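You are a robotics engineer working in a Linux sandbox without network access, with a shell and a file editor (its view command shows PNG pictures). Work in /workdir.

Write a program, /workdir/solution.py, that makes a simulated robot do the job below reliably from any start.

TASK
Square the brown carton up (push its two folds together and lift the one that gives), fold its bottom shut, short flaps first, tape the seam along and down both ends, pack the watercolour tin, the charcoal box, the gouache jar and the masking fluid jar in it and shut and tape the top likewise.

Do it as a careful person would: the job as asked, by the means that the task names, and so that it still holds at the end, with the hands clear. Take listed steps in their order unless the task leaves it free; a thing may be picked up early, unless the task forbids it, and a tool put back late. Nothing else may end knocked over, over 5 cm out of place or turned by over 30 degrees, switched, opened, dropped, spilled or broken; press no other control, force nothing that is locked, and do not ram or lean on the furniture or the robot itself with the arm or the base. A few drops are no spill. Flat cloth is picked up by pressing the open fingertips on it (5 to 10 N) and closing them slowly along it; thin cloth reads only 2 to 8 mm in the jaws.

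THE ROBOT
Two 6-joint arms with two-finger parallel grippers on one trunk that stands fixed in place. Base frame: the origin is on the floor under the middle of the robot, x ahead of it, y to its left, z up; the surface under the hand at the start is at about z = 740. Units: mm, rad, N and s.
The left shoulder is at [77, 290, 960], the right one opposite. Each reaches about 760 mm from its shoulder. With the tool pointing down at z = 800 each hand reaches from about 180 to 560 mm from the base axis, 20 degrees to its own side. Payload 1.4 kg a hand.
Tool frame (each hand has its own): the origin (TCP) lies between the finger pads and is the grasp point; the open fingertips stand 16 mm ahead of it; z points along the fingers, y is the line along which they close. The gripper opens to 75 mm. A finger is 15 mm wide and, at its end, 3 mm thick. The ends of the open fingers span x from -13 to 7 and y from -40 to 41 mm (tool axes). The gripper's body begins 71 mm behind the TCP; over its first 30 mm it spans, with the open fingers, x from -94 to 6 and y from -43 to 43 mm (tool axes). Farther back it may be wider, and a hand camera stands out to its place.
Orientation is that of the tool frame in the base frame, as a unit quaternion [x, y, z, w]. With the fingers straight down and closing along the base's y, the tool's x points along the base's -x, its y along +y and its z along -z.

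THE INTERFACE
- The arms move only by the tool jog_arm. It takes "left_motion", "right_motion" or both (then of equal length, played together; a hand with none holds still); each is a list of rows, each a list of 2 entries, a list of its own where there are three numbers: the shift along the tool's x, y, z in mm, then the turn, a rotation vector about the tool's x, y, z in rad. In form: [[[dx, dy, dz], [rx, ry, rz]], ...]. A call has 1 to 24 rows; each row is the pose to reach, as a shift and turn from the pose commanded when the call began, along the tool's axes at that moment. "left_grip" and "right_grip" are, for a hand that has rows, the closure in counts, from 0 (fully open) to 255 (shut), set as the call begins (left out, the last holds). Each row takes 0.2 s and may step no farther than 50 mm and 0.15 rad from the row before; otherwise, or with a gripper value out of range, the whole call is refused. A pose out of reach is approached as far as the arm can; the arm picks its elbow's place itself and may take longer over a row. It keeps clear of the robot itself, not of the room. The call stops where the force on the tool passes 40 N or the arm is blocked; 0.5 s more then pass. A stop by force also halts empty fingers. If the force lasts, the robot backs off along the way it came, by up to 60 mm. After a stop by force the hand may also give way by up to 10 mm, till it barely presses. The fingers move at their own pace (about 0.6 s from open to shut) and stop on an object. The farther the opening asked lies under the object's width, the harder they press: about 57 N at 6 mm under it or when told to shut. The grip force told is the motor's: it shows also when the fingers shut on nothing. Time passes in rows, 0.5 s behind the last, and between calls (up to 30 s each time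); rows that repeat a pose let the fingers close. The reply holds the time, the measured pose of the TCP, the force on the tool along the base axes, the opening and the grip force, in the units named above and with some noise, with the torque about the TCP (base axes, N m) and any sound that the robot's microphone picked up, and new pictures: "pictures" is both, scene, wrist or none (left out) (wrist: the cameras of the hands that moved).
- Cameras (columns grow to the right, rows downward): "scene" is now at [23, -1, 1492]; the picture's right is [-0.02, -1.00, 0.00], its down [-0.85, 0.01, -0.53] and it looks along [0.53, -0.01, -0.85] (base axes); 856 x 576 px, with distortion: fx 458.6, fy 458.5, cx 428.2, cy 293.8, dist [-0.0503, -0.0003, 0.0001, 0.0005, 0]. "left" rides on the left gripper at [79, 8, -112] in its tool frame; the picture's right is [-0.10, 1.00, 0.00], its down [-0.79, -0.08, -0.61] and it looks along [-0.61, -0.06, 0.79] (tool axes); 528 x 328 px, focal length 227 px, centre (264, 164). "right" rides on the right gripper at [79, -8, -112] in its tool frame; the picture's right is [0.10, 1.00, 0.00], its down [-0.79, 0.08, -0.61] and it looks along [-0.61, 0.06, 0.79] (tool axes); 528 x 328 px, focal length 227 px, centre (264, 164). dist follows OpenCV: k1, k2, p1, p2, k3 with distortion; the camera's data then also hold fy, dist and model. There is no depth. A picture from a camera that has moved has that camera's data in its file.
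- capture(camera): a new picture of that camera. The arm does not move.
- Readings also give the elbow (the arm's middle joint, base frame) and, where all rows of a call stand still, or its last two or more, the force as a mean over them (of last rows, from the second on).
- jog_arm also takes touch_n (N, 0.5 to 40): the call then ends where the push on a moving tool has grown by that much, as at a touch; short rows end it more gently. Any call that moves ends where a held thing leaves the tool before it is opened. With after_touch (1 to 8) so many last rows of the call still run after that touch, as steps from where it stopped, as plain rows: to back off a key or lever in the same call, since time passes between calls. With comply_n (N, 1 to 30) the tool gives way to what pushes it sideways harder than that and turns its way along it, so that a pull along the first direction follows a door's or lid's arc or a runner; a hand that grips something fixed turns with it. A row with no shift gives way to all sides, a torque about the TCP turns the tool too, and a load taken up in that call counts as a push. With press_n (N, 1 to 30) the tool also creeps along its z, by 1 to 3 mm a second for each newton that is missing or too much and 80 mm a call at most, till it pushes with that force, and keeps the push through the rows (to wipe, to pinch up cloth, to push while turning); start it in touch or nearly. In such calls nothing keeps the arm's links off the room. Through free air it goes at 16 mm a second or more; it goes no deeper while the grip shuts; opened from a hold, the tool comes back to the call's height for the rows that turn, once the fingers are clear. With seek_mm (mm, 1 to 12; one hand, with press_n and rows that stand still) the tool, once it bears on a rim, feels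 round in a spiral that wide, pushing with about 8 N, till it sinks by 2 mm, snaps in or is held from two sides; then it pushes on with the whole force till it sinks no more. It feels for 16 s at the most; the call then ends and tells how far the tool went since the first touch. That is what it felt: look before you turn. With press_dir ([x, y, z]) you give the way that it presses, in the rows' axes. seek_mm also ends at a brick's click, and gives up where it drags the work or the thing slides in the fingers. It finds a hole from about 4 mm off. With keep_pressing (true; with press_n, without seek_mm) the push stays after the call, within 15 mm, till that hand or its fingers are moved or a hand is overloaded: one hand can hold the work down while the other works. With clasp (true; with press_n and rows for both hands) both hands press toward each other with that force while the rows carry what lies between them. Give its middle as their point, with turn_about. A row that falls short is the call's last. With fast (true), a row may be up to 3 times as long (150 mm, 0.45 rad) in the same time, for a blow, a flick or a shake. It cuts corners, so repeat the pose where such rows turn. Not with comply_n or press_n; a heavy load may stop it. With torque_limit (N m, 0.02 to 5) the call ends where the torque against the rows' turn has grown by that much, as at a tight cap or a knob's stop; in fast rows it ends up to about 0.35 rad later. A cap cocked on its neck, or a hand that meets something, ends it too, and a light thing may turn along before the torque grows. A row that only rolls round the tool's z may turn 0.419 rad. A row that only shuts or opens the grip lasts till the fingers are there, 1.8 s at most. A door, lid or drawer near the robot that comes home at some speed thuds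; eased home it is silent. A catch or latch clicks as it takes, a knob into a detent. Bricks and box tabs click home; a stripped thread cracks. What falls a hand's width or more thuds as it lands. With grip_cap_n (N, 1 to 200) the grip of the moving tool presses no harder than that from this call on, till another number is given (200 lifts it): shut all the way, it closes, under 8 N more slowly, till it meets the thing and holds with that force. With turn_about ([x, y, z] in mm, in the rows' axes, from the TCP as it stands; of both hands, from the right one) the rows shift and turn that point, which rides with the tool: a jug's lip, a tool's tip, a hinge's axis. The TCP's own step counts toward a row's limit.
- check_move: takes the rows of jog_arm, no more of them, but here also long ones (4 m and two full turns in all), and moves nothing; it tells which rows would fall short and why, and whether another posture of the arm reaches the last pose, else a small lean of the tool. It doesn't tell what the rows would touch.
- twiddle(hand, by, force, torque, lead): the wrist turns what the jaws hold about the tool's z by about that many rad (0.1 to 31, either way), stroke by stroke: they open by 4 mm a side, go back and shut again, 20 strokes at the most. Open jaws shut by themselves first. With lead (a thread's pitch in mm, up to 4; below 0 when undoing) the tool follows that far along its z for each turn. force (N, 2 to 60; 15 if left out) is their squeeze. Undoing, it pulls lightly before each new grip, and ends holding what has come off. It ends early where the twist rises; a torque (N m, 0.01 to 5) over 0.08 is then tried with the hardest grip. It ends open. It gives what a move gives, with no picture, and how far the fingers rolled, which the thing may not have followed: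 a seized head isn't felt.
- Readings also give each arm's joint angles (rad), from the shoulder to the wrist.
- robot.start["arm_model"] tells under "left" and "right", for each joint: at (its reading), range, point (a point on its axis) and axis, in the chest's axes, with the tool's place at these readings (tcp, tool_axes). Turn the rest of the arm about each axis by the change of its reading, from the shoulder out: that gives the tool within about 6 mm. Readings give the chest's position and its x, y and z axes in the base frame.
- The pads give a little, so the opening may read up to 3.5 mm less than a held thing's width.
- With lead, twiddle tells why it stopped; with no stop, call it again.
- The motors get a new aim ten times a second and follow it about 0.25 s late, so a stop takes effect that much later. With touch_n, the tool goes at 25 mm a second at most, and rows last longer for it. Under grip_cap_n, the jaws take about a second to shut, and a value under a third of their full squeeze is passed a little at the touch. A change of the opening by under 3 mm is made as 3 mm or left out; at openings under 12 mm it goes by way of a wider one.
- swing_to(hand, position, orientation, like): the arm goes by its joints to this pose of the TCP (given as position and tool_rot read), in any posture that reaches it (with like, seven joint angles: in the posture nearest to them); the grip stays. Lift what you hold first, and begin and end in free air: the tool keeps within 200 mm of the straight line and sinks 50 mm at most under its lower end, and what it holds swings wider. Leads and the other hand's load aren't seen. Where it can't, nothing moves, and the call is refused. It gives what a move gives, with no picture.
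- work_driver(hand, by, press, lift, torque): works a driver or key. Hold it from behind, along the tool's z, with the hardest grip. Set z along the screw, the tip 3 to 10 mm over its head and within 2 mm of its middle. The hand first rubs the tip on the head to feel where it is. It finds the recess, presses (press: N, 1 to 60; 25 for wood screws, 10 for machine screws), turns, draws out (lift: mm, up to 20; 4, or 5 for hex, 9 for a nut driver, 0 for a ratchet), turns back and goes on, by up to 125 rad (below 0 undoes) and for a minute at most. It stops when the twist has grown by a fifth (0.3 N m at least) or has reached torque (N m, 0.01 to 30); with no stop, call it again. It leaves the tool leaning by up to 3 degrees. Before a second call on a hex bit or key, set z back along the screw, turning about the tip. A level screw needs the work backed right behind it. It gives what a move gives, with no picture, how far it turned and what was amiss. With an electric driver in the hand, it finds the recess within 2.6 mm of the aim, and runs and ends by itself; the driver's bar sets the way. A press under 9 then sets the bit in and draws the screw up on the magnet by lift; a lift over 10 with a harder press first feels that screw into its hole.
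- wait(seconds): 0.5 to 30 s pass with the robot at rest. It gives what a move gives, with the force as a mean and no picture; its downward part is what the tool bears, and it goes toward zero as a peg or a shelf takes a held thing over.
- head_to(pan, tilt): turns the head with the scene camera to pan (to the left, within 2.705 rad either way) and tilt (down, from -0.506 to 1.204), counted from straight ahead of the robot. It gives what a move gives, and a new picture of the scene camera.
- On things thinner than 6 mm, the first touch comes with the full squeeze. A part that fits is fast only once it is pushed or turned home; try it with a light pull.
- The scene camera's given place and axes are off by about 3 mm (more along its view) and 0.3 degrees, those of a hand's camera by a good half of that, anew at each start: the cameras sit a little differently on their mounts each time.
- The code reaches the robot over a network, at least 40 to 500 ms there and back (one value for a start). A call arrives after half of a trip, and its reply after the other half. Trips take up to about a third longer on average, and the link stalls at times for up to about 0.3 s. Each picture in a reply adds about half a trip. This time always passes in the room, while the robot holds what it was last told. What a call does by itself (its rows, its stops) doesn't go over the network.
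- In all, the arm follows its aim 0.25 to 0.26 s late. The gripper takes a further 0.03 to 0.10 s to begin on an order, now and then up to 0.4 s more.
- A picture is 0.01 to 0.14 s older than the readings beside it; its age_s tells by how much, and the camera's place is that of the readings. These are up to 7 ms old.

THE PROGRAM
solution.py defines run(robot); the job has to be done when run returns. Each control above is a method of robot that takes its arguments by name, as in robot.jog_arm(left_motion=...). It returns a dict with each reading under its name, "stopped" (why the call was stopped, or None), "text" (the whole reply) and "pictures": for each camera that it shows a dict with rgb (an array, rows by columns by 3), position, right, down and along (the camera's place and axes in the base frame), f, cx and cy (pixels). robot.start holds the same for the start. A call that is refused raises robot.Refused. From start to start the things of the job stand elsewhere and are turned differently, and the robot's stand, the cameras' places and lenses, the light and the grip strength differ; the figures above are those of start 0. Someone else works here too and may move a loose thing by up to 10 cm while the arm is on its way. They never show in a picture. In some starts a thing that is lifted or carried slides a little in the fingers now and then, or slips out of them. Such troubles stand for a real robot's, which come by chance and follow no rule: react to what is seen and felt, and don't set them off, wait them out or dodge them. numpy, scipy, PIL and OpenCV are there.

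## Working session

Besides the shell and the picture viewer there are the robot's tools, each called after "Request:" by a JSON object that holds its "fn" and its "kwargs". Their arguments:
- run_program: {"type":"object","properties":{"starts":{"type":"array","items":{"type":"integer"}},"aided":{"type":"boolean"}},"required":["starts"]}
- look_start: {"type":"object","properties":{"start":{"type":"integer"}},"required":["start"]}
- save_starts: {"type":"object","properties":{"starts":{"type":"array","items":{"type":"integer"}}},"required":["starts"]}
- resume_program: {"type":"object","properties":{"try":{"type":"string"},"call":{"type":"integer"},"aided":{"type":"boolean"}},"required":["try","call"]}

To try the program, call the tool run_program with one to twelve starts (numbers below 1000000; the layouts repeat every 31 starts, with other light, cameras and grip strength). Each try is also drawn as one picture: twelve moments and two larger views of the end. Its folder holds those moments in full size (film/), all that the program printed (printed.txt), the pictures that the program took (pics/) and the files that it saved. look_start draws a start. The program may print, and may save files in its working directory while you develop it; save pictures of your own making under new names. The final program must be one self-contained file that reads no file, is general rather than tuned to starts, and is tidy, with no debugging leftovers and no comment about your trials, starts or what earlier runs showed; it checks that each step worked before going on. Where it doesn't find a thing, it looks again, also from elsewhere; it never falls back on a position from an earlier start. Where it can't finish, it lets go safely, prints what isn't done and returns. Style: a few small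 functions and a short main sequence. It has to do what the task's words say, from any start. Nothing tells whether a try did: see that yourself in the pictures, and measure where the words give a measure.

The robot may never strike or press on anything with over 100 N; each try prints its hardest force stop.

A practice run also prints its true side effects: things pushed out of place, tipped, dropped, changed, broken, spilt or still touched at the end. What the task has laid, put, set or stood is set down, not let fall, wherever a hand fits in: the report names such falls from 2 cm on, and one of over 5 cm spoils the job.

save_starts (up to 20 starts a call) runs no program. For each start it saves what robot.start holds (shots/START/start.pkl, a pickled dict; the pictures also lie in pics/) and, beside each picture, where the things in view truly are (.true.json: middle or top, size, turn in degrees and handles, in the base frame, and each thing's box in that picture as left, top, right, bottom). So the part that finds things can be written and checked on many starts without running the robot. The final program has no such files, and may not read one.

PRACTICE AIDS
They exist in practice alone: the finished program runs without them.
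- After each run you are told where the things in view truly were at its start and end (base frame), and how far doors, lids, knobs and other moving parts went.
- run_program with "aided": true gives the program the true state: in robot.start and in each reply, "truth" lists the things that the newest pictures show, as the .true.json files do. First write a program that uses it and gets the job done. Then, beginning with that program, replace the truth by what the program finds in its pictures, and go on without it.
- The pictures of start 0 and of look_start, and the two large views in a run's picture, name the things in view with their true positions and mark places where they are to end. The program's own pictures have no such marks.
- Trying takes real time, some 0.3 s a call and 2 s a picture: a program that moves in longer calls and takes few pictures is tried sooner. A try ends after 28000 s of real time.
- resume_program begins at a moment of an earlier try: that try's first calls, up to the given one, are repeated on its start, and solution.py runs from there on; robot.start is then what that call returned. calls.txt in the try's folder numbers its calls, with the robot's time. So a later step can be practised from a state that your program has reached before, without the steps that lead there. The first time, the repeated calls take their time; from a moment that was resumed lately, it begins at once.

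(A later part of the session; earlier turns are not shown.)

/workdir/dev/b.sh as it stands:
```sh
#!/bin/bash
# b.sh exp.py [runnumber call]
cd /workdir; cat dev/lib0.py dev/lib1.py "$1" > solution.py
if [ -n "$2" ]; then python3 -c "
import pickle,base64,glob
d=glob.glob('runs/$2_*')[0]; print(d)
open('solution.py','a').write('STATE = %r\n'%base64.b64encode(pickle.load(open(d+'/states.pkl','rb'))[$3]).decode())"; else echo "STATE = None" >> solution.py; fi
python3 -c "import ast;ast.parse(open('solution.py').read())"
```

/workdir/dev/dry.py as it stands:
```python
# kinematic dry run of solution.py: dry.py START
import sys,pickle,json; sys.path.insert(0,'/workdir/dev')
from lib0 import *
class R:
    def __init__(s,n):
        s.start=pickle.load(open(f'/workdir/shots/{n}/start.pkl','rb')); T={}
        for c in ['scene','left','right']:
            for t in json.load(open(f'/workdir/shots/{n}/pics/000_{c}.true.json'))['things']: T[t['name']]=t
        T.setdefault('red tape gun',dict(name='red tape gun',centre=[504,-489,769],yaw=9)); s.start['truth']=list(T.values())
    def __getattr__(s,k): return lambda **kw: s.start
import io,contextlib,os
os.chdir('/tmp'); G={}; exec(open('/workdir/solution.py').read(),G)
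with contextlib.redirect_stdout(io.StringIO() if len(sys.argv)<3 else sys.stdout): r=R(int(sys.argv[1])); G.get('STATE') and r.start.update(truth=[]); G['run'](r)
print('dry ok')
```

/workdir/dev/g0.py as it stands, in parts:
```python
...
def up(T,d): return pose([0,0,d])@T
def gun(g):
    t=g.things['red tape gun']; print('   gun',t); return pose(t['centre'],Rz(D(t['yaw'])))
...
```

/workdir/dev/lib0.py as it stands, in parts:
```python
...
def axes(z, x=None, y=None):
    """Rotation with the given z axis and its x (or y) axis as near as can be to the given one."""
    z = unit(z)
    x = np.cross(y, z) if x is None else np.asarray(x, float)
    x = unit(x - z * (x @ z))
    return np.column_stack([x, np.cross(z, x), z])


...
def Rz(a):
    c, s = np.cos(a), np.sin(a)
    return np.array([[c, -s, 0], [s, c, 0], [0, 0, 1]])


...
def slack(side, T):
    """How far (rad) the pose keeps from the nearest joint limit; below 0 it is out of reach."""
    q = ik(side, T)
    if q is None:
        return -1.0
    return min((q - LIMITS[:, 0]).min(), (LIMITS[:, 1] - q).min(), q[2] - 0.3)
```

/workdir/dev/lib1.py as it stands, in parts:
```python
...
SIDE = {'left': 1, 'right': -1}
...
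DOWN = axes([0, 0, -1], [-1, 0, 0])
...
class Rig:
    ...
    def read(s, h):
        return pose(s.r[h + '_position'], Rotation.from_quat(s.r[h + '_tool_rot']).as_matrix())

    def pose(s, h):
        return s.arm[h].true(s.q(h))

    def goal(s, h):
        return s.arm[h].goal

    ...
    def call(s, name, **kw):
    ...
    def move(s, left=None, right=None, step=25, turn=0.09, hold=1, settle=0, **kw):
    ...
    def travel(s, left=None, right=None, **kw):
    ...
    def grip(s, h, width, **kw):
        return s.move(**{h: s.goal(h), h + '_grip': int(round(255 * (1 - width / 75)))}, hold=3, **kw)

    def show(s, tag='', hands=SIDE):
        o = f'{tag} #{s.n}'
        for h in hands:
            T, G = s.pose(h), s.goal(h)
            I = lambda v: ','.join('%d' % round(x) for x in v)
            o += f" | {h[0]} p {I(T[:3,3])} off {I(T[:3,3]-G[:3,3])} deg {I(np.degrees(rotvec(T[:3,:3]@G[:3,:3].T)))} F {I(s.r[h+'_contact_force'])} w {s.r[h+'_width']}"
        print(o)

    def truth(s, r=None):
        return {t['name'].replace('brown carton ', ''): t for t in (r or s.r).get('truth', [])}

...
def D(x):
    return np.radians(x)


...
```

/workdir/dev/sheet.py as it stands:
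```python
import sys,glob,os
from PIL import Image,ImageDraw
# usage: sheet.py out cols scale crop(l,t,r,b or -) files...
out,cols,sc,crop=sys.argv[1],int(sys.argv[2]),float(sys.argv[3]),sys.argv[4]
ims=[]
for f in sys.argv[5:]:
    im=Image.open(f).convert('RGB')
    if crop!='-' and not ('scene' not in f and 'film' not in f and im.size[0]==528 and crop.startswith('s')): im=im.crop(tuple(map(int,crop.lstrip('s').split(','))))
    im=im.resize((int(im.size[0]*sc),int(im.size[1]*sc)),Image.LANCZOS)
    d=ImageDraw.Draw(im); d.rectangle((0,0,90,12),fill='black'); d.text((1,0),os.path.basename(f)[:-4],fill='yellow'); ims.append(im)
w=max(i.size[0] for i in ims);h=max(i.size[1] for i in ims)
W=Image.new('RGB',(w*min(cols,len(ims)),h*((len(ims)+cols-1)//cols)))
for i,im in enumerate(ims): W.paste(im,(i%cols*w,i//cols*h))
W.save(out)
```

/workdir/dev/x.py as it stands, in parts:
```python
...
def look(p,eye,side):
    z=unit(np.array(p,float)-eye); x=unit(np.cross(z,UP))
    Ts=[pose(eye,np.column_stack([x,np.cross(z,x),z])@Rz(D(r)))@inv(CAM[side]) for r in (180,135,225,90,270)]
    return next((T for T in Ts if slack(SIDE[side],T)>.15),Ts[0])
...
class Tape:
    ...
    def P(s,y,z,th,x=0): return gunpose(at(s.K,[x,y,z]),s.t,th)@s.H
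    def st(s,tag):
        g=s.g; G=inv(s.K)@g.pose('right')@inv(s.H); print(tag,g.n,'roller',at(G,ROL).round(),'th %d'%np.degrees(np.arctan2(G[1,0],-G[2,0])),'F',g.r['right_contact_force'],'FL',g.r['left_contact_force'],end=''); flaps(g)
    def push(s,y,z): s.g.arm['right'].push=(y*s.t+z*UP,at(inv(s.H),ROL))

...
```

View /workdir/dev/a.png

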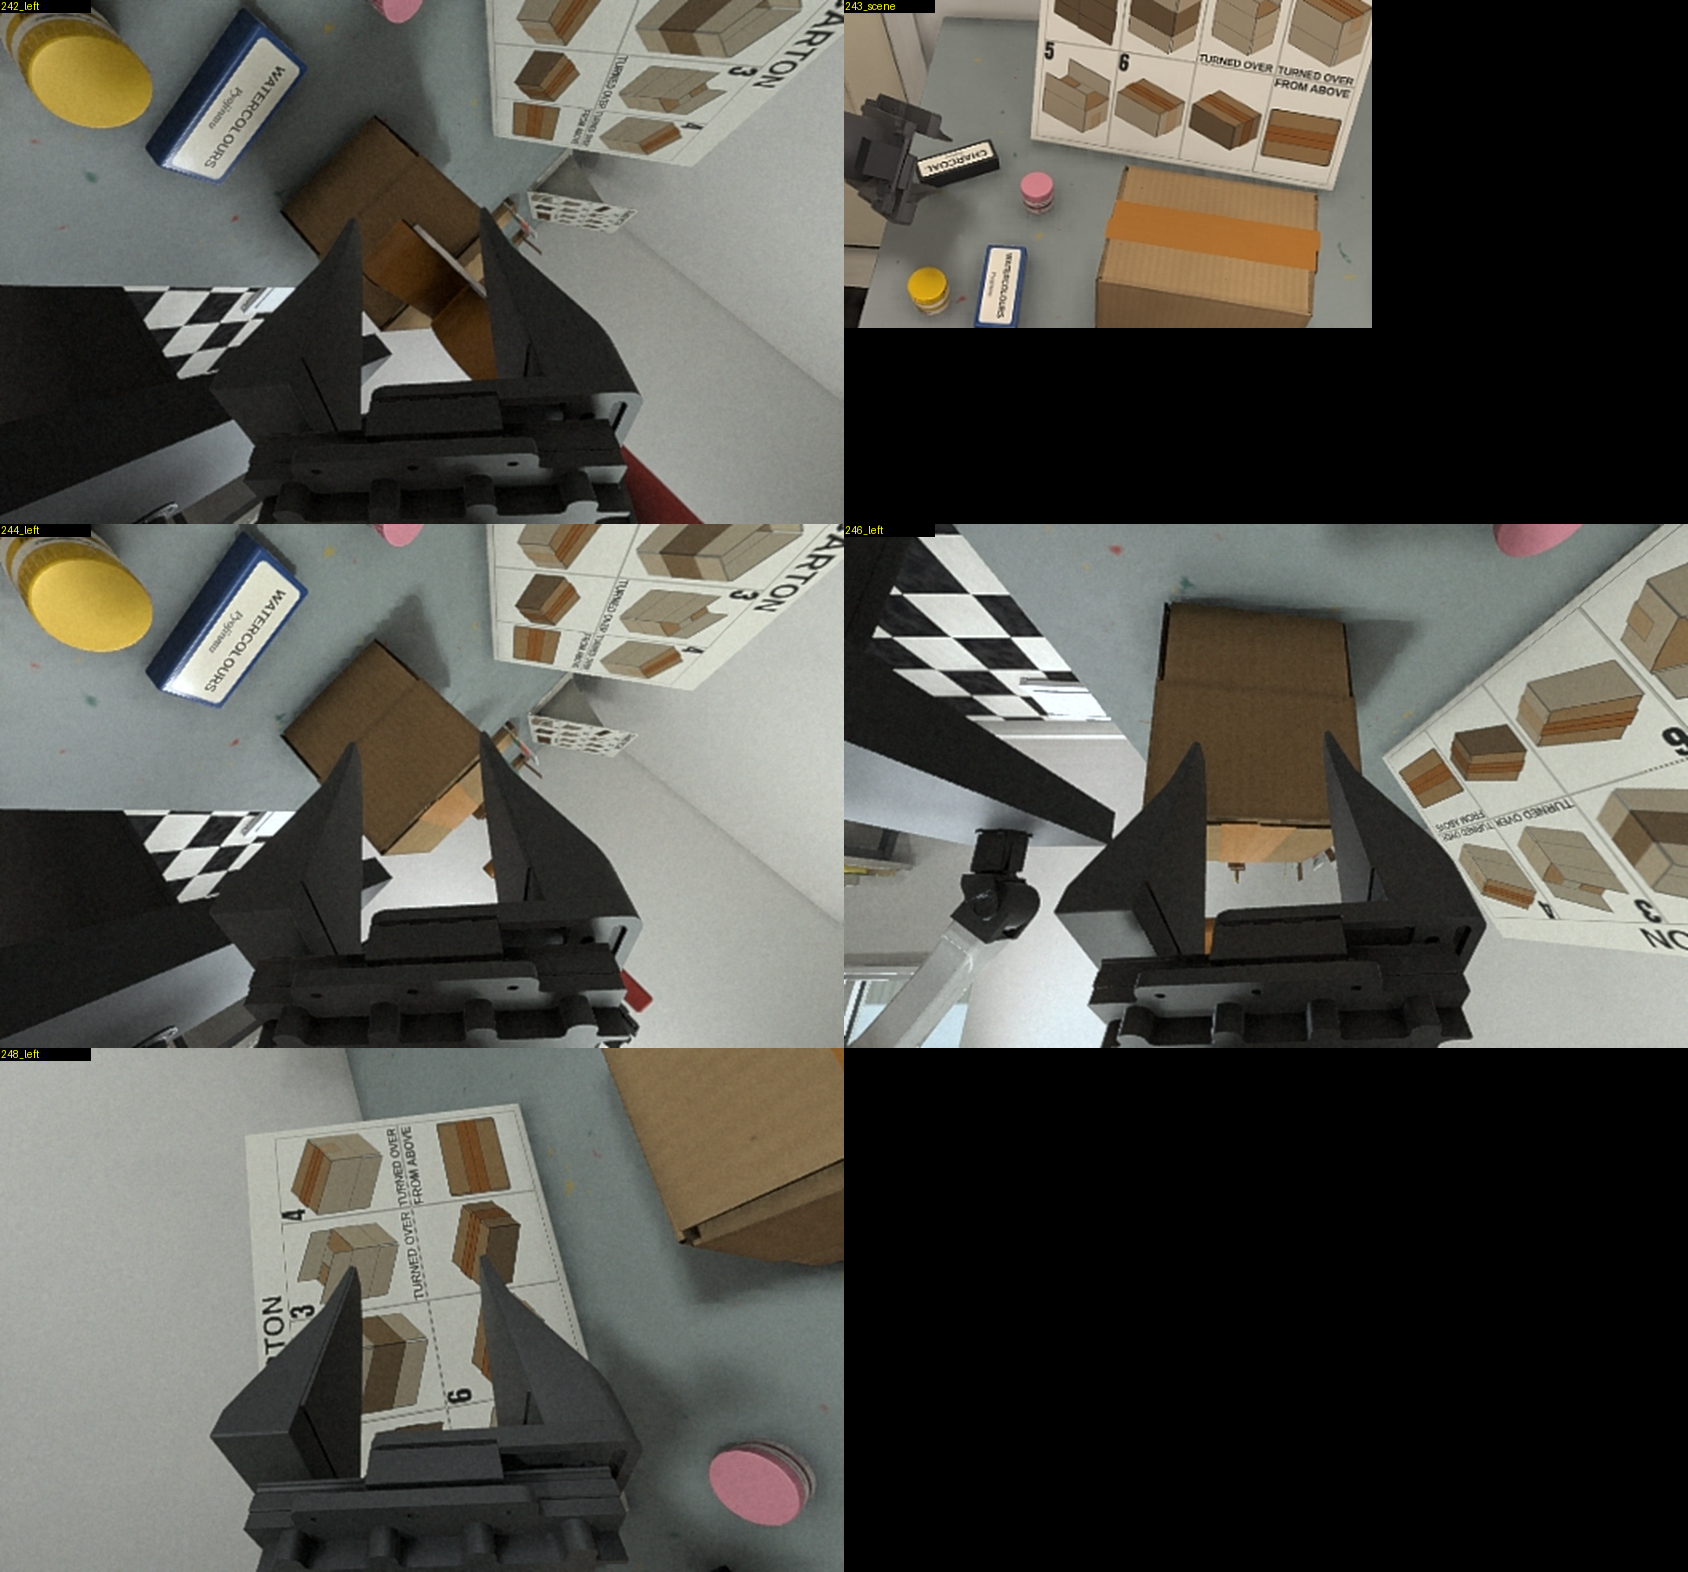

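```bash
cd /workdir/dev
cat > e23.py <<'E'

def main(g):
    T=Tape(g,pose([423,-90,914],Rz(D(-7)))); P,st,push=T.P,T.st,T.push
    push(0,0)
    for y,z,th in ((112,10,-31),(122,0,-31),(127,-25,-31),(130,-50,-31),(132,-75,-31),(122,-76,-31),(116,-76,-31),(110,-76,-31),(104,-76,-31)):
        g.move(right=P(y,z,th),step=5,turn=.05,pictures='scene'); st((y,z))
        if 'snap' in g.r.get('heard',''): break
    g.call('capture',camera='left')
    g.move(right=[P(140,-70,-25),P(160,60,0),P(-200,80,0)],step=25,pictures='scene'); st('away')
    g.call('capture',camera='left')
    g.travel(left=look([440,10,890],np.array([350,200,960.]),'left')); g.call('capture',camera='left')
E
cat g0.py e23.py > x.py; ./b.sh dev/x.py 043 170; python3 dry.py 1 v | grep -E "ERR|ok|Err"
```

```text
runs/043_start1
ERR right out of reach [ 450.1   92.5 1102.9] None
dry ok
```

Request:
{"fn": "resume_program", "kwargs": {"try": "043_start1", "call": 170, "aided": true}}

```text
start 1: the program ran to its end; ended at 321 s after 0 calls; force stops 0; side effects: kit gun is still touched; picture: runs/045_start1/film.png
truly, at the start (base frame, mm): brown carton middle [402.0, -53.0, 742.0], turned -97.0 degrees; watercolour tin middle [436.0, 133.0, 751.0], turned 90.0 degrees; brown carton inside top [358.0, -48.0, 813.0], turned -97.0 degrees; charcoal box middle [624.0, 222.0, 753.0], turned 26.0 degrees; gouache jar middle [421.0, 218.0, 761.0], turned 131.0 degrees; masking fluid jar middle [577.0, 105.0, 761.0], turned -72.0 degrees; brown carton back bottom flap middle [300.0, -182.0, 751.0], turned to 0.0 degrees (shut 90.0, open 0.0); brown carton front bottom flap middle [317.0, -43.0, 742.0], turned to 0.0 degrees (shut 90.0, open 0.0); brown carton left bottom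 flap middle [324.0, -14.0, 748.0], turned to 0.0 degrees (shut 90.0, open 0.0); brown carton back wall middle [386.0, -192.0, 751.0], turned to 178.0 degrees (shut 90.0, open 0.0); brown carton left wall middle [406.0, -23.0, 748.0], turned to 2.0 degrees (shut 90.0, open 0.0); brown carton left top flap middle [488.0, -33.0, 748.0], turned to 0.0 degrees (shut 90.0, open 0.0); brown carton back top flap middle [472.0, -202.0, 751.0], turned to 0.0 degrees (shut 90.0, open 0.0); brown carton front top flap middle [488.0, -63.0, 742.0], turned to 0.0 degrees (shut 90.0, open 0.0)
truly, at the end (base frame, mm): brown carton middle [352.0, -81.0, 861.0], turned -97.0 degrees; watercolour tin middle [437.0, 135.0, 751.0], turned 90.0 degrees; charcoal box middle [624.0, 222.0, 753.0], turned 26.0 degrees; gouache jar middle [421.0, 218.0, 761.0], turned 131.0 degrees; masking fluid jar middle [577.0, 105.0, 761.0], turned -72.0 degrees; red tape gun middle [439.0, 35.0, 1072.0], turned -97.0 degrees; brown carton left wall middle [436.0, 9.0, 861.0], turned to 88.4 degrees (shut 90.0, open 0.0); brown carton left bottom flap middle [431.0, -26.0, 908.0], turned to 90.0 degrees (shut 90.0, open 0.0); brown carton left top flap middle [436.0, 8.0, 779.0], turned to 1.0 degrees (shut 90.0, open 0.0); brown carton front bottom flap middle [387.0, -86.0, 912.0], turned to 90.3 degrees (shut 90.0, open 0.0); brown carton back bottom flap middle [459.0, -98.0, 912.0], turned to 90.2 degrees (shut 90.0, open 0.0); brown carton back wall middle [494.0, -103.0, 861.0], turned to 91.6 degrees (shut 90.0, open 0.0); brown carton right bottom flap middle [416.0, -158.0, 908.0], turned to 90.0 degrees (shut 90.0, open 0.0); brown carton back top flap middle [493.0, -103.0, 775.0], turned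 to 1.7 degrees (shut 90.0, open 0.0); brown carton front top flap middle [352.0, -81.0, 775.0], turned to 0.3 degrees (shut 90.0, open 0.0); carton leaflet middle [750.0, -93.0, 873.0], turned -99.0 degrees
truly, parts that move: brown carton back bottom flap turns from 90 (shut) to 0 (open) degrees: 0 at the start, 0 to 90.3 on the way, 90.2 at the end; brown carton front bottom flap turns from 90 (shut) to 0 (open) degrees: 0 at the start, 0 to 90.3 on the way, 90.3 at the end; brown carton left bottom flap turns from 90 (shut) to 0 (open) degrees: 0 at the start, 0 to 90.2 on the way, 90 at the end; brown carton back wall turns from 90 (shut) to 0 (open) degrees: 178 at the start, 91.6 to 178 on the way, 91.6 at the end; brown carton left wall turns from 90 (shut) to 0 (open) degrees: 2 at the start, 2 to 88.4 on the way, 88.4 at the end; brown carton left top flap turns from 90 (shut) to 0 (open) degrees: 0 at the start, 0 to 1 on the way, 1 at the end; brown carton back top flap turns from 90 (shut) to 0 (open) degrees: 0 at the start, 0 to 1.7 on the way, 1.7 at the end; brown carton front top flap turns from 90 (shut) to 0 (open) degrees: 0 at the start, -1.3 to 0.3 on the way, 0.3 at the end
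ERR right out of reach [ 450.1   92.5 1102.9] None
```

```bash
cd /workdir/dev; sed -i 's/((112,10,-31),(122,0,-31),(127,-25,-31),(130,-50,-31),(132,-75,-31),(122,-76,-31),(116,-76,-31),(110,-76,-31),(104,-76,-31))/((112,10,-26),(124,0,-24),(131,-25,-24),(135,-50,-24),(137,-75,-24),(125,-76,-27),(119,-76,-29),(113,-76,-31),(107,-76,-31))/' e23.py
cat g0.py e23.py > x.py; ./b.sh dev/x.py 043 170; python3 dry.py 1 v | grep -E "ERR|ok|Err"
```

```text
runs/043_start1
dry ok
```

Request:
{"fn": "resume_program", "kwargs": {"try": "043_start1", "call": 170, "aided": true}}

```text
start 1: the program ran to its end; ended at 349 s after 14 calls; force stops 0; side effects: kit gun is still touched; picture: runs/046_start1/film.png
truly, at the start (base frame, mm): brown carton middle [402.0, -53.0, 742.0], turned -97.0 degrees; watercolour tin middle [436.0, 133.0, 751.0], turned 90.0 degrees; brown carton inside top [358.0, -48.0, 813.0], turned -97.0 degrees; charcoal box middle [624.0, 222.0, 753.0], turned 26.0 degrees; gouache jar middle [421.0, 218.0, 761.0], turned 131.0 degrees; masking fluid jar middle [577.0, 105.0, 761.0], turned -72.0 degrees; brown carton back bottom flap middle [300.0, -182.0, 751.0], turned to 0.0 degrees (shut 90.0, open 0.0); brown carton front bottom flap middle [317.0, -43.0, 742.0], turned to 0.0 degrees (shut 90.0, open 0.0); brown carton left bottom flap middle [324.0, -14.0, 748.0], turned to 0.0 degrees (shut 90.0, open 0.0); brown carton back wall middle [386.0, -192.0, 751.0], turned to 178.0 degrees (shut 90.0, open 0.0); brown carton left wall middle [406.0, -23.0, 748.0], turned to 2.0 degrees (shut 90.0, open 0.0); brown carton left top flap middle [488.0, -33.0, 748.0], turned to 0.0 degrees (shut 90.0, open 0.0); brown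 carton back top flap middle [472.0, -202.0, 751.0], turned to 0.0 degrees (shut 90.0, open 0.0); brown carton front top flap middle [488.0, -63.0, 742.0], turned to 0.0 degrees (shut 90.0, open 0.0)
truly, at the end (base frame, mm): brown carton middle [347.0, -116.0, 861.0], turned -95.0 degrees; watercolour tin middle [437.0, 135.0, 751.0], turned 90.0 degrees; brown carton inside top [419.0, -122.0, 906.0], turned -95.0 degrees; charcoal box middle [624.0, 222.0, 753.0], turned 26.0 degrees; gouache jar middle [421.0, 218.0, 761.0], turned 131.0 degrees; masking fluid jar middle [577.0, 105.0, 761.0], turned -72.0 degrees; red tape gun middle [379.0, -337.0, 1130.0], turned 156.0 degrees; brown carton left wall middle [428.0, -22.0, 861.0], turned to 88.4 degrees (shut 90.0, open 0.0); brown carton left bottom flap middle [424.0, -58.0, 908.0], turned to 90.0 degrees (shut 90.0, open 0.0); brown carton left top flap middle [428.0, -23.0, 779.0], turned to 1.0 degrees (shut 90.0, open 0.0); brown carton front bottom flap middle [383.0, -119.0, 912.0], turned to 90.3 degrees (shut 90.0, open 0.0); brown carton back bottom flap middle [455.0, -129.0, 912.0], turned to 90.2 degrees (shut 90.0, open 0.0); brown carton back wall middle [490.0, -132.0, 861.0], turned to 91.6 degrees (shut 90.0, open 0.0); brown carton front top flap middle [348.0, -116.0, 775.0], turned to 0.3 degrees (shut 90.0, open 0.0); brown carton right bottom flap middle [414.0, -190.0, 908.0], turned to 90.0 degrees (shut 90.0, open 0.0); brown carton right wall middle [410.0, -225.0, 861.0], turned to 88.4 degrees (shut 90.0, open 0.0)
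truly, parts that move: brown carton back bottom flap turns from 90 (shut) to 0 (open) degrees: 0 at the start, 0 to 90.2 on the way, 90.2 at the end; brown carton front bottom flap turns from 90 (shut) to 0 (open) degrees: 0 at the start, 0 to 90.3 on the way, 90.3 at the end; brown carton left bottom flap turns from 90 (shut) to 0 (open) degrees: 0 at the start, 0 to 90 on the way, 90 at the end; brown carton back wall turns from 90 (shut) to 0 (open) degrees: 178 at the start, 91.6 to 178 on the way, 91.6 at the end; brown carton left wall turns from 90 (shut) to 0 (open) degrees: 2 at the start, 2 to 88.4 on the way, 88.4 at the end; brown carton left top flap turns from 90 (shut) to 0 (open) degrees: 0 at the start, 0 to 1 on the way, 1 at the end; brown carton back top flap turns from 90 (shut) to 0 (open) degrees: 0 at the start, 0 to 1.7 on the way, 1.3 at the end; brown carton front top flap turns from 90 (shut) to 0 (open) degrees: 0 at the start, 0 to 0.3 on the way, 0.3 at the end
(112, 10) 171 roller [ -1. 113.   4.] th -25 F [1.0, 1.1, -4.5] FL [0.4, -0.2, 0.5]     b_f:90 f_f:90 l_f:90 lw:88 [None, None] 90 []
(124, 0) 172 roller [ -2. 123. -10.] th -24 F [2.3, 3.9, -2.3] FL [-0.1, 0.5, -0.2]     b_f:90 f_f:90 l_f:90 lw:88 [None, None] 90 []
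(131, -25) 173 roller [ -4. 130. -29.] th -24 F [-0.5, -2.5, -4.4] FL [0.2, 0.9, 1.2]     b_f:90 f_f:90 l_f:90 lw:88 r_f:90 [None, None] 90 []
(135, -50) 174 roller [ -4. 138. -53.] th -23 F [0.7, 0.0, -2.8] FL [-0.9, 0.1, 0.8]     b_f:90 f_f:90 l_f:90 lw:88 r_f:90 [None, None] 90 []
(137, -75) 175 roller [ -2. 142. -77.] th -23 F [-0.1, 0.1, -2.8] FL [0.2, -0.2, 0.7]     b_f:90 f_f:90 l_f:90 lw:88 r_f:90 [None, None] 90 []
(125, -76) 176 roller [ -4. 130. -80.] th -26 F [0.5, 0.8, -2.6] FL [-0.8, -0.3, 0.5]     b_f:90 f_f:90 l_f:90 lw:88 r_f:90 [None, None] 90 []
(119, -76) 177 roller [ -5. 125. -82.] th -28 F [-1.3, -3.8, -5.8] FL [-0.1, -0.3, 0.6]     b_f:90 f_f:90 l_f:90 lw:88 r_f:90 [None, None] 90 []
(113, -76) 178 roller [ -5. 120. -81.] th -30 F [-0.3, -2.1, -4.9] FL [0.0, -0.1, 1.5]     b_f:90 f_f:90 l_f:90 lw:88 [None, None] 90 []
(107, -76) 179 roller [ -5. 110. -92.] th -31 F [2.2, 4.2, -3.5] FL [-0.1, 0.9, 2.0]     b_f:90 f_f:90 l_f:90 lw:88 r_f:90 [None, None] 90 ['snap']
away 181 roller [  -8. -202.   77.] th 0 F [1.2, 0.8, -2.8] FL [0.4, -0.5, 0.4]     b_f:90 f_f:90 l_f:90 lw:88 r_f:90 [[419.0, -122.0, 906.0], -95.0] 90 []
```

```bash
cd /workdir; rm -f dev/*.png; python3 dev/sheet.py dev/a.png 3 1.6 130,30,400,260 $(ls runs/046_start1/pics/*_left.png | tail -3)
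```

```text
(no output)
```

View /workdir/dev/a.png

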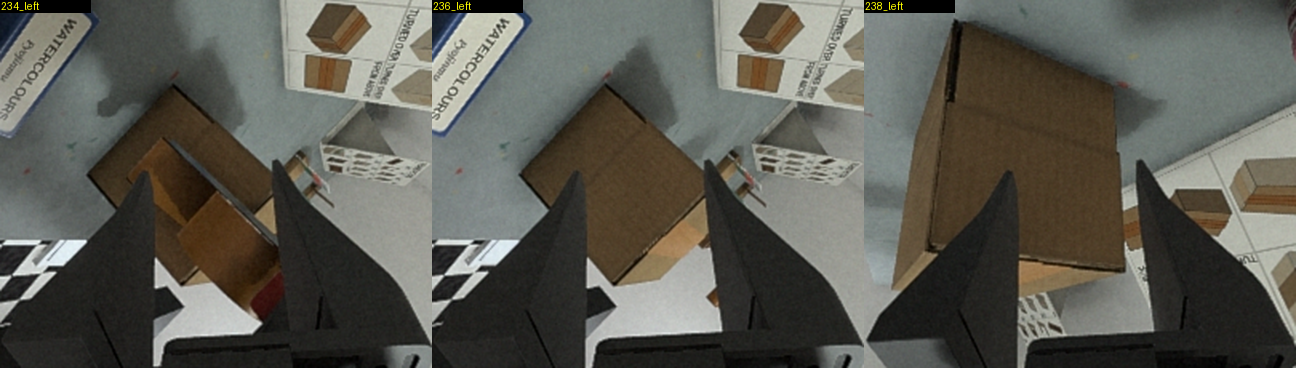

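```bash
cd /workdir/dev
cat >> g0.py <<'E'
def park(g):
    H=g.mem['H']; G2=pose([450,-420,769],Rz(D(70)))
    g.move(right=[up(G2@H,150),up(G2@H,20)],step=35,turn=.12); g.move(right=up(G2@H,2),step=8)
    g.arm['right'].load=None; g.arm['right'].push=None
    g.move(right=G2@H,step=15); g.grip('right',75)
    g.move(right=g.goal('right')@pose([0,0,-80]),pictures='both'); gun(g)
def pivots(K,r,gap=0,toe=25,d=50,z=0):
    out={}
    dv=np.array([np.cos(D(d)),0,-np.sin(D(d))])
    for h,side in SIDE.items():
        R=axes(-side*np.cos(D(toe))*Y+np.sin(D(toe))*dv,x=-np.cross(dv,Y))@Rz(D(-side*r))
        out[h]=K@pose([0,side*(103+gap),z]-R@[-3,0,16],R)
    return out
E
cat > s10.py <<'E'
exec(open('lib0.py').read()); exec(open('lib1.py').read()); exec(open('g0.py').read())
K=pose([423,-93,825],Rz(D(-7)))
for toe in (20,30):
  for d in (0,30,60,90):
    for h in SIDE: print(toe,d,h,' '.join('%d:%.2f'%(r,slack(SIDE[h],pivots(K,r,0,toe,d)[h])) for r in range(-180,181,30)))
print(pivots(K,0))
E
python3 s10.py
```

```text
20 0 left -180:-1.08 -150:-0.56 -120:-0.34 -90:-0.32 -60:-0.26 -30:-0.17 0:-0.10 30:-0.05 60:-0.03 90:-0.06 120:-0.11 150:-0.56 180:-1.08
20 0 right -180:-1.08 -150:-0.67 -120:-0.72 -90:-0.71 -60:-0.63 -30:-0.52 0:-0.41 30:-0.34 60:-0.32 90:-0.34 120:-0.40 150:-0.56 180:-1.08
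20 30 left -180:-0.88 -150:-0.34 -120:0.16 -90:0.25 -60:0.35 -30:0.45 0:0.49 30:0.46 60:0.45 90:0.33 120:-0.20 150:-0.74 180:-0.88
20 30 right -180:-0.91 -150:-0.68 -120:-0.12 -90:0.28 -60:0.27 -30:0.26 0:0.25 30:0.23 60:0.22 90:0.22 120:0.21 150:-0.34 180:-0.91
20 60 left -180:-0.69 -150:-0.14 -120:0.40 -90:0.47 -60:0.46 -30:0.44 0:0.42 30:0.41 60:0.40 90:0.19 120:-0.35 150:-0.91 180:-0.69
20 60 right -180:-0.82 -150:-0.74 -120:-0.16 -90:0.30 -60:0.30 -30:0.29 0:0.28 30:0.28 60:0.27 90:0.27 120:0.27 150:-0.24 180:-0.82
20 90 left -180:-0.56 -150:-0.01 -120:0.37 -90:0.37 -60:0.36 -30:0.35 0:0.35 30:0.34 60:0.34 90:0.10 120:-0.46 150:-1.03 180:-0.56
20 90 right -180:-0.84 -150:-0.73 -120:-0.15 -90:0.32 -60:0.32 -30:0.32 0:0.32 30:0.32 60:0.33 90:0.33 120:0.29 150:-0.26 180:-0.84
30 0 left -180:-1.08 -150:-0.56 -120:-0.42 -90:-0.40 -60:-0.34 -30:-0.26 0:-0.19 30:-0.15 60:-0.14 90:-0.17 120:-0.22 150:-0.56 180:-1.08
30 0 right -180:-1.08 -150:-0.81 -120:-0.86 -90:-0.86 -60:-0.78 -30:-0.66 0:-0.55 30:-0.48 60:-0.46 90:-0.48 120:-0.54 150:-0.63 180:-1.08
30 30 left -180:-0.89 -150:-0.35 -120:0.19 -90:0.29 -60:0.39 -30:0.48 0:0.53 30:0.53 60:0.49 90:0.35 120:-0.18 150:-0.73 180:-0.89
30 30 right -180:-1.03 -150:-0.56 -120:-0.01 -90:0.16 -60:0.29 -30:0.36 0:0.44 30:0.43 60:0.41 90:0.40 120:0.09 150:-0.46 180:-1.03
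30 60 left -180:-0.73 -150:-0.17 -120:0.37 -90:0.68 -60:0.66 -30:0.64 0:0.62 30:0.60 60:0.59 90:0.24 120:-0.31 150:-0.87 180:-0.73
30 60 right -180:-1.00 -150:-0.57 -120:0.01 -90:0.51 -60:0.50 -30:0.49 0:0.47 30:0.46 60:0.45 90:0.44 120:0.15 150:-0.41 180:-1.00
30 90 left -180:-0.65 -150:-0.09 -120:0.45 -90:0.54 -60:0.53 -30:0.53 0:0.52 30:0.51 60:0.51 90:0.18 120:-0.37 150:-0.94 180:-0.65
30 90 right -180:-1.01 -150:-0.57 -120:0.01 -90:0.49 -60:0.49 -30:0.49 0:0.49 30:0.49 60:0.49 90:0.50 120:0.15 150:-0.42 180:-1.01
{'left': array([[ -0.8,   0.6,   0.2, 430.7],
       [  0.1,   0.3,  -0.9,  24.4],
       [ -0.6,  -0.7,  -0.3, 828.3],
       [  0. ,   0. ,   0. ,   1. ]]), 'right': array([[  -0.8,   -0.5,    0.4,  402.1],
       [   0.1,    0.5,    0.9, -208.8],
       [  -0.6,    0.7,   -0.3,  828.3],
       [   0. ,    0. ,    0. ,    1. ]])}
```

```bash
cd /workdir/dev; cat > e24.py <<'E'

def main(g):
    g.travel(left=pose([400,200,980],DOWN),left_grip=255)
    park(g)
    K=pose([424,-93,824],Rz(D(-7)))
    def P(r,gap=0,z=0): return pivots(K,r,gap,25,60,z)
    def st(t): g.show(t); print('    ',[g.truth().get('brown carton',{}).get(k) for k in ('centre','yaw','tilt')],g.truth().get('inside',{}).get('top'),g.r.get('heard'))
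    g.travel(**P(-85,60,110),left_grip=255,right_grip=255)
    g.move(**P(-85,20),settle=1,pictures='scene'); st('near')
    g.move(**P(-85,0),step=8)
    for h,sd in SIDE.items(): g.arm[h].push=(-sd*7*K[:3,1],np.array([-3,0,16.]))
    g.move(**P(-85,0),hold=2,pictures='scene'); st('clasp')
    g.move(**P(-85,0,55),step=10,pictures='scene'); st('lift')
    for r in range(-55,96,30):
        g.move(**P(r,0,55),pictures='scene'); st(r)
    g.move(**P(95,0,15),step=10,pictures='scene'); st('down')
E
cat g0.py e24.py > x.py; ./b.sh dev/x.py 044 189; python3 dry.py 1 v | grep -E "ERR|ok|Err"
```

```text
runs/044_start1
dry ok
```

Request:
{"fn": "resume_program", "kwargs": {"try": "044_start1", "call": 189, "aided": true}}

```text
start 1: the program ran to its end; ended at 404 s after 21 calls; force stops 0; side effects: kit carton right is still touched; kit carton left is still touched; picture: runs/047_start1/film.png
truly, at the start (base frame, mm): brown carton middle [402.0, -53.0, 742.0], turned -97.0 degrees; watercolour tin middle [436.0, 133.0, 751.0], turned 90.0 degrees; brown carton inside top [358.0, -48.0, 813.0], turned -97.0 degrees; charcoal box middle [624.0, 222.0, 753.0], turned 26.0 degrees; gouache jar middle [421.0, 218.0, 761.0], turned 131.0 degrees; masking fluid jar middle [577.0, 105.0, 761.0], turned -72.0 degrees; brown carton back bottom flap middle [300.0, -182.0, 751.0], turned to 0.0 degrees (shut 90.0, open 0.0); brown carton front bottom flap middle [317.0, -43.0, 742.0], turned to 0.0 degrees (shut 90.0, open 0.0); brown carton left bottom flap middle [324.0, -14.0, 748.0], turned to 0.0 degrees (shut 90.0, open 0.0); brown carton back wall middle [386.0, -192.0, 751.0], turned to 178.0 degrees (shut 90.0, open 0.0); brown carton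 left wall middle [406.0, -23.0, 748.0], turned to 2.0 degrees (shut 90.0, open 0.0); brown carton left top flap middle [488.0, -33.0, 748.0], turned to 0.0 degrees (shut 90.0, open 0.0); brown carton back top flap middle [472.0, -202.0, 751.0], turned to 0.0 degrees (shut 90.0, open 0.0); brown carton front top flap middle [488.0, -63.0, 742.0], turned to 0.0 degrees (shut 90.0, open 0.0)
truly, at the end (base frame, mm): brown carton middle [355.0, -83.0, 861.0], turned -96.0 degrees; watercolour tin middle [437.0, 135.0, 751.0], turned 90.0 degrees; brown carton inside top [426.0, -91.0, 906.0], turned -96.0 degrees; charcoal box middle [624.0, 222.0, 753.0], turned 26.0 degrees; gouache jar middle [421.0, 218.0, 761.0], turned 131.0 degrees; masking fluid jar middle [577.0, 105.0, 761.0], turned -72.0 degrees; brown carton left wall middle [437.0, 9.0, 861.0], turned to 88.4 degrees (shut 90.0, open 0.0); brown carton right wall middle [415.0, -194.0, 861.0], turned to 88.4 degrees (shut 90.0, open 0.0); brown carton left top flap middle [437.0, 8.0, 779.0], turned to 0.9 degrees (shut 90.0, open 0.0); brown carton right top flap middle [415.0, -194.0, 779.0], turned to -0.0 degrees (shut 90.0, open 0.0); brown carton left bottom flap middle [433.0, -27.0, 908.0], turned to 89.9 degrees (shut 90.0, open 0.0); brown carton right bottom flap middle [420.0, -158.0, 908.0], turned to 89.9 degrees (shut 90.0, open 0.0); brown carton front bottom flap middle [390.0, -87.0, 912.0], turned to 90.2 degrees (shut 90.0, open 0.0); brown carton back wall middle [497.0, -102.0, 861.0], turned to 91.7 degrees (shut 90.0, open 0.0); brown carton back bottom flap middle [462.0, -98.0, 912.0], turned to 89.9 degrees (shut 90.0, open 0.0); brown carton front top flap middle [355.0,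 -83.0, 775.0], turned to 0.0 degrees (shut 90.0, open 0.0)
truly, parts that move: brown carton back bottom flap turns from 90 (shut) to 0 (open) degrees: 0 at the start, 0 to 90.1 on the way, 89.9 at the end; brown carton front bottom flap turns from 90 (shut) to 0 (open) degrees: 0 at the start, 0 to 90.3 on the way, 90.2 at the end; brown carton left bottom flap turns from 90 (shut) to 0 (open) degrees: 0 at the start, 0 to 89.9 on the way, 89.9 at the end; brown carton back wall turns from 90 (shut) to 0 (open) degrees: 178 at the start, 91.6 to 178 on the way, 91.7 at the end; brown carton left wall turns from 90 (shut) to 0 (open) degrees: 2 at the start, 2 to 88.4 on the way, 88.4 at the end; brown carton left top flap turns from 90 (shut) to 0 (open) degrees: 0 at the start, 0 to 0.9 on the way, 0.9 at the end; brown carton back top flap turns from 90 (shut) to 0 (open) degrees: 0 at the start, 0 to 1.5 on the way, 1.5 at the end; brown carton front top flap turns from 90 (shut) to 0 (open) degrees: 0 at the start, 0 to 0 on the way, 0 at the end
   gun {'name': 'red tape gun', 'centre': [448.0, -422.0, 769.0], 'size': [307.0, 125.0, 58.0], 'yaw': 70.0, 'tilt': 0, 'foot_top_z': [740.0, 798.0], 'handles': [[431.0, -516.0, 769.0]]}
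near #200 | l p 444,43,833 off 5,-2,6 deg 0,-1,0 F -1,0,-2 w 0.0 | r p 413,-232,836 off 8,-2,8 deg -1,-2,0 F 0,1,-1 w 0.0
     [[352.0, -85.0, 861.0], -97.0, 90] [424.0, -93.0, 906.0] None
clasp #202 | l p 440,23,828 off 3,-2,1 deg -1,-1,0 F 0,8,1 w 0.0 | r p 410,-211,832 off 3,0,4 deg 0,-1,0 F 0,-8,-1 w 0.0
     [[353.0, -83.0, 861.0], -96.0, 90] [425.0, -91.0, 906.0] None
lift #203 | l p 437,23,884 off 1,-2,1 deg 0,0,0 F 1,7,-2 w 0.0 | r p 410,-210,888 off 3,0,5 deg 0,-1,0 F 0,-5,-1 w 0.0
     [[355.0, -85.0, 861.0], -95.0, 90] [426.0, -91.0, 906.0] None
-55 #204 | l p 436,25,880 off 1,-1,-2 deg 0,0,0 F -2,7,0 w 0.0 | r p 406,-210,881 off 0,1,-1 deg 0,0,0 F -2,-4,1 w 0.0
     [[355.0, -84.0, 861.0], -96.0, 90] [426.0, -91.0, 906.0] None
-25 #205 | l p 433,24,882 off 0,-1,-1 deg 0,-1,0 F -2,6,1 w 0.0 | r p 405,-209,879 off 0,0,-3 deg -1,0,0 F -2,-5,0 w 0.0
     [[355.0, -84.0, 861.0], -96.0, 90] [426.0, -92.0, 906.0] None
5 #206 | l p 432,23,882 off 0,-1,-2 deg 1,-1,0 F -3,6,1 w 0.0 | r p 402,-208,880 off -2,1,-4 deg -1,0,0 F -2,-5,1 w 0.0
     [[355.0, -84.0, 861.0], -96.0, 90] [426.0, -91.0, 906.0] None
35 #207 | l p 433,24,881 off 1,0,-4 deg 1,0,0 F 0,8,1 w 0.0 | r p 407,-210,881 off 4,-1,-4 deg -1,-1,-1 F -2,-6,2 w 0.0
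     [[355.0, -84.0, 861.0], -96.0, 90] [426.0, -92.0, 906.0] None
65 #208 | l p 435,25,883 off 2,2,-3 deg 1,0,1 F 1,9,1 w 0.0 | r p 403,-209,880 off -1,-2,-7 deg -1,0,-1 F -2,-8,1 w 0.0
     [[355.0, -83.0, 861.0], -96.0, 90] [426.0, -91.0, 906.0] None
95 #209 | l p 434,26,883 off 0,3,-5 deg 1,0,1 F 1,7,0 w 0.0 | r p 404,-209,881 off -2,-1,-6 deg -1,1,-1 F -1,-7,-1 w 0.0
     [[355.0, -82.0, 861.0], -96.0, 90] [426.0, -90.0, 906.0] None
down #210 | l p 436,25,844 off 3,2,-3 deg 1,1,1 F -1,10,2 w 0.0 | r p 403,-209,841 off -2,-1,-6 deg 0,1,-1 F -3,-7,1 w 0.0
     [[355.0, -83.0, 861.0], -96.0, 90] [426.0, -90.0, 906.0] None
```

```bash
cd /workdir; rm -f dev/*.png; python3 dev/sheet.py dev/a.png 4 .8 230,100,730,420 $(ls runs/047_start1/pics/*_scene.png | tail -11)
```

```text
(no output)
```

View /workdir/dev/a.png

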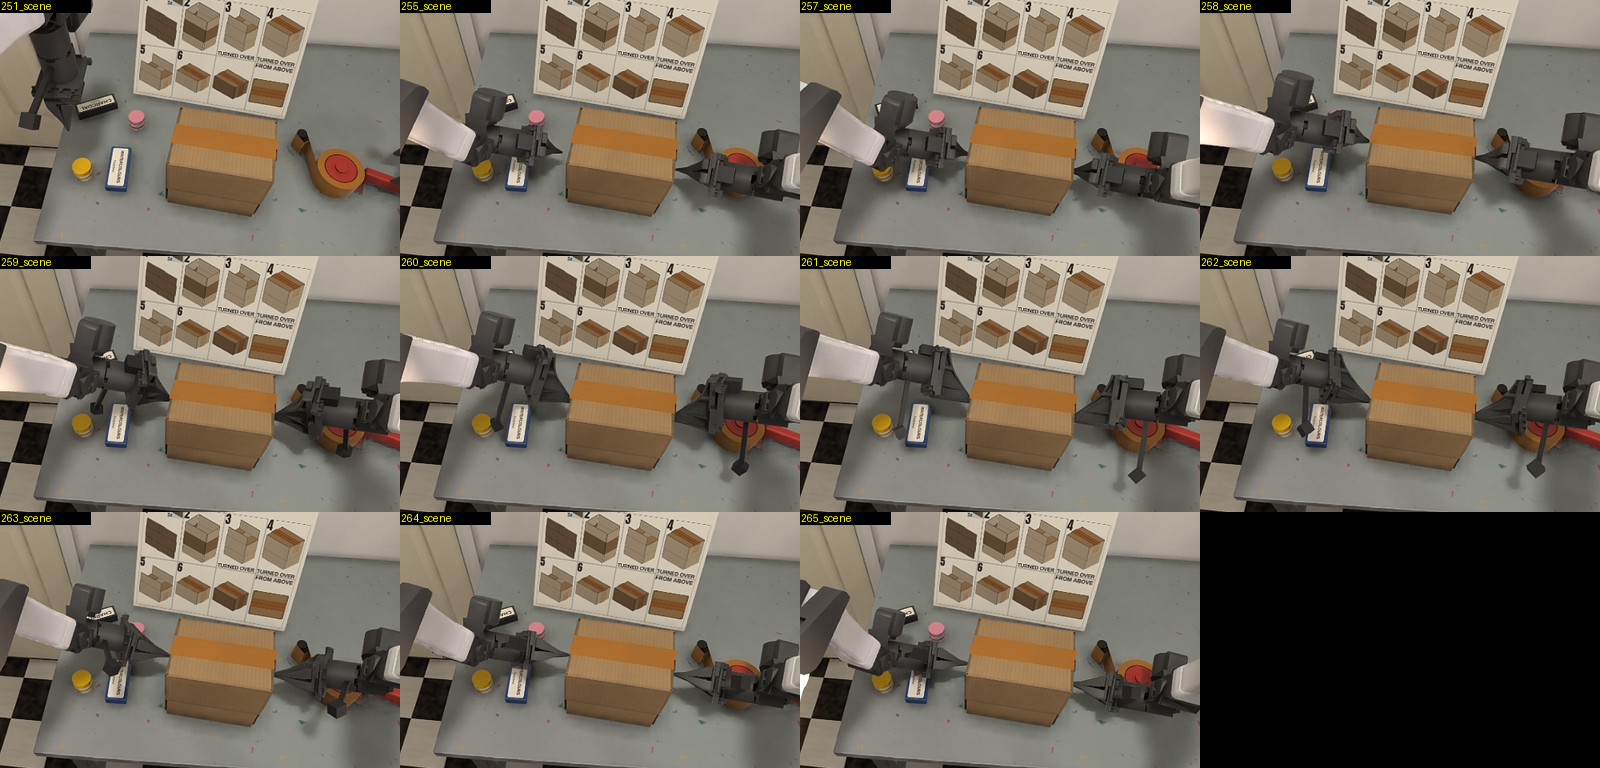

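```bash
cd /workdir; for r in 028 030 031 032; do echo "== $r"; cut -c1-190 runs/${r}_*/printed.txt | tail -14; done; cat dev/e13.py
```

```text
== 028
K #84 | l p 457,71,942 off -2,-1,-1 deg 0,0,0 F -2,7,-1 w 40.0 | r p 432,-165,940 off 2,0,-3 deg -1,0,-1 F 0,-5,-2 w 40.0
     [457.0, 55.0, 923.0] 90.4 [436.0, -147.0, 918.0] 12
17 #85 | l p 450,57,940 off -10,-15,-2 deg 0,0,-2 F 0,0,-2 w 40.0 | r p 428,-157,943 off -4,8,0 deg 0,0,1 F -1,0,-2 w 40.0
     [464.0, 54.0, 814.0] 82.9 [381.0, -132.0, 813.0] None
== 030
(30, 0, 0) #78 | l p 422,91,861 off -2,-2,-2 deg 0,1,0 F 3,10,-3 w 40.0 | r p 392,-144,863 off -4,1,0 deg 0,1,0 F -1,-10,-2 w 40.0
     [427.0, 74.0, 843.0] 90.1 [402.0, -128.0, 843.0] 0
(60, 0, 0) #79 | l p 424,90,891 off -1,-3,-2 deg 0,1,0 F 2,11,-2 w 40.0 | r p 392,-144,892 off -3,1,-1 deg 0,1,0 F -1,-10,-2 w 40.0
     [429.0, 74.0, 874.0] 90.9 [402.0, -128.0, 872.0] 1
(90, 0, 0) #80 | l p 425,90,921 off 0,-3,-2 deg 0,1,1 F 3,10,-2 w 40.0 | r p 393,-144,921 off -3,1,-2 deg 0,1,0 F -2,-10,-3 w 40.0
     [429.0, 74.0, 903.0] 91.0 [402.0, -128.0, 900.0] 1
(60, 30, 0) #81 | l p 455,89,889 off 0,-3,-4 deg 1,1,1 F -1,11,1 w 40.0 | r p 423,-144,890 off -2,1,-3 deg 0,1,0 F -4,-12,1 w 40.0
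     [459.0, 73.0, 872.0] 90.5 [432.0, -129.0, 871.0] 1
(60, 0, 0) #82 | l p 424,92,888 off -1,-1,-5 deg 0,2,1 F 3,12,-3 w 40.0 | r p 392,-142,890 off -4,2,-3 deg 0,2,0 F -1,-12,-2 w 40.0
     [428.0, 75.0, 870.0] 90.4 [401.0, -127.0, 870.0] 1
(60, 0, -10) #83 | l p 422,91,888 off 0,-2,-5 deg 0,2,1 F 3,11,0 w 40.0 | r p 387,-142,888 off -6,2,-5 deg 0,2,0 F -2,-11,1 w 40.0
     [429.0, 74.0, 872.0] 91.4 [399.0, -127.0, 869.0] 9
ERR left out of reach [418.7  93.4 892. ] [ 0.1  0.8  2.4 -1.6  0.4  1.6]
== 031
(70, 0, 10) #83 | l p 428,88,900 off 0,-2,-3 deg 0,0,0 F 1,10,-3 w 40.0 | r p 399,-146,900 off 0,2,-3 deg 0,0,0 F -2,-9,-2 w 40.0
     [430.0, 72.0, 880.0] 90.4 [405.0, -130.0, 879.0] 10
(70, 0, 20) #84 | l p 425,71,903 off -6,-14,1 deg 0,0,-2 F 1,3,-2 w 40.0 | r p 397,-143,903 off -5,9,1 deg 1,0,2 F -2,-3,-2 w 40.0
     [427.0, 50.0, 882.0] 118.0 [378.0, -134.0, 813.0] 20
(70, 0, 25) #85 | l p 425,67,903 off -8,-18,2 deg 0,0,-3 F 2,2,-2 w 40.0 | r p 398,-142,908 off -6,11,6 deg 1,0,3 F -1,-3,0 w 40.0
     [428.0, 46.0, 888.0] 118.9 [377.0, -136.0, 813.0] 22
(70, 0, 30) #86 | l p 423,64,901 off -12,-18,1 deg 0,0,-3 F -2,2,0 w 40.0 | r p 400,-141,914 off -6,14,13 deg 3,-2,4 F -1,-2,0 w 40.0
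     [412.0, 47.0, 864.0] 106.7 [375.0, -146.0, 814.0] 15
(70, 5, 45) #87 | l p 432,60,897 off -12,-17,0 deg 0,0,-3 F -1,3,0 w 40.0 | r p 407,-144,909 off -7,16,12 deg 3,-1,4 F -2,-2,2 w 40.0
     [408.0, 46.0, 866.0] 106.6 [375.0, -148.0, 814.0] 15
(70, 10, 60) #88 | l p 441,54,893 off -12,-18,0 deg 0,0,-3 F -3,2,2 w 40.0 | r p 417,-148,904 off -7,16,11 deg 3,0,3 F -2,-1,2 w 40.0
     [409.0, 42.0, 863.0] 105.0 [377.0, -153.0, 814.0] 14
(70, 10, 75) #89 | l p 443,49,893 off -11,-19,4 deg -1,0,-3 F -1,2,0 w 40.0 | r p 426,-155,906 off 1,14,17 deg 4,-2,2 F -2,0,4 w 40.0
     [405.0, 43.0, 816.0] 87.5 [380.0, -159.0, 815.0] 2
== 032
near #88 | l p 431,108,834 off 2,0,1 deg 0,-1,0 F 0,0,1 w 40.0 | r p 401,-181,837 off 7,-2,4 deg 0,-1,0 F 0,0,-2 w 40.0
     [424.0, 56.0, 814.0] 85.2 [398.0, -146.0, 813.0] 0
clasp #90 | l p 427,81,836 off 1,-1,3 deg 0,-1,0 F 3,11,2 w 40.0 | r p 403,-154,838 off 6,1,5 deg 0,-2,0 F -1,-11,2 w 40.0
     [425.0, 66.0, 814.0] 89.9 [401.0, -136.0, 814.0] 0
(50, 0, 0) #91 | l p 425,81,881 off -1,-1,-2 deg 0,1,0 F 3,10,-2 w 40.0 | r p 396,-153,884 off -1,1,1 deg 0,0,0 F 0,-10,-2 w 40.0
     [423.0, 65.0, 859.0] 90.4 [393.0, -136.0, 859.0] 2
(70, 0, 15) #92 | l p 430,76,901 off -1,-1,-2 deg 0,0,0 F 0,10,-2 w 40.0 | r p 404,-158,902 off 2,1,-1 deg 0,0,0 F -2,-8,-2 w 40.0
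     [422.0, 62.0, 878.0] 90.4 [395.0, -140.0, 878.0] 16
(70, 0, 25) #93 | l p 427,60,902 off -8,-14,1 deg 0,0,-2 F 1,3,-2 w 40.0 | r p 400,-152,909 off -5,11,7 deg 2,-1,3 F -1,-2,0 w 40.0
     [418.0, 40.0, 877.0] 117.6 [366.0, -146.0, 813.0] 19

def main(g):
    h='right'
    for pit,yaw,flip in ((30,0,1),(30,0,-1),(45,0,1),(30,30,1),(30,30,-1),(0,45,1)):
      for y in (-250,-180,-120,-60,0,60):
        d=np.array([np.cos(D(pit))*np.cos(D(yaw)),np.cos(D(pit))*np.sin(D(yaw)),-np.sin(D(pit))])
        R=axes(d,x=flip*Y)
        Ts=[pose([x,y,885],R) for x in range(460,190,-15)]
        Ts=[T for T in Ts if slack(-1,T)>0]
        if not Ts: print(pit,yaw,flip,y,'none'); continue
        rel=[inv(g.arm[h].cmd)@T for T in Ts]
        r=g.robot.check_move(right_motion=[[T[:3,3].tolist(),rotvec(T[:3,:3]).tolist()] for T in rel])
        print(pit,yaw,flip,y,[int(Ts[0][0,3]),int(Ts[-1][0,3])],r['text'][:260].replace('\n',' '))
def main0(g,m=main):
    g.travel(left=pose([330,330,950],DOWN)); m(g)
main=main0
```

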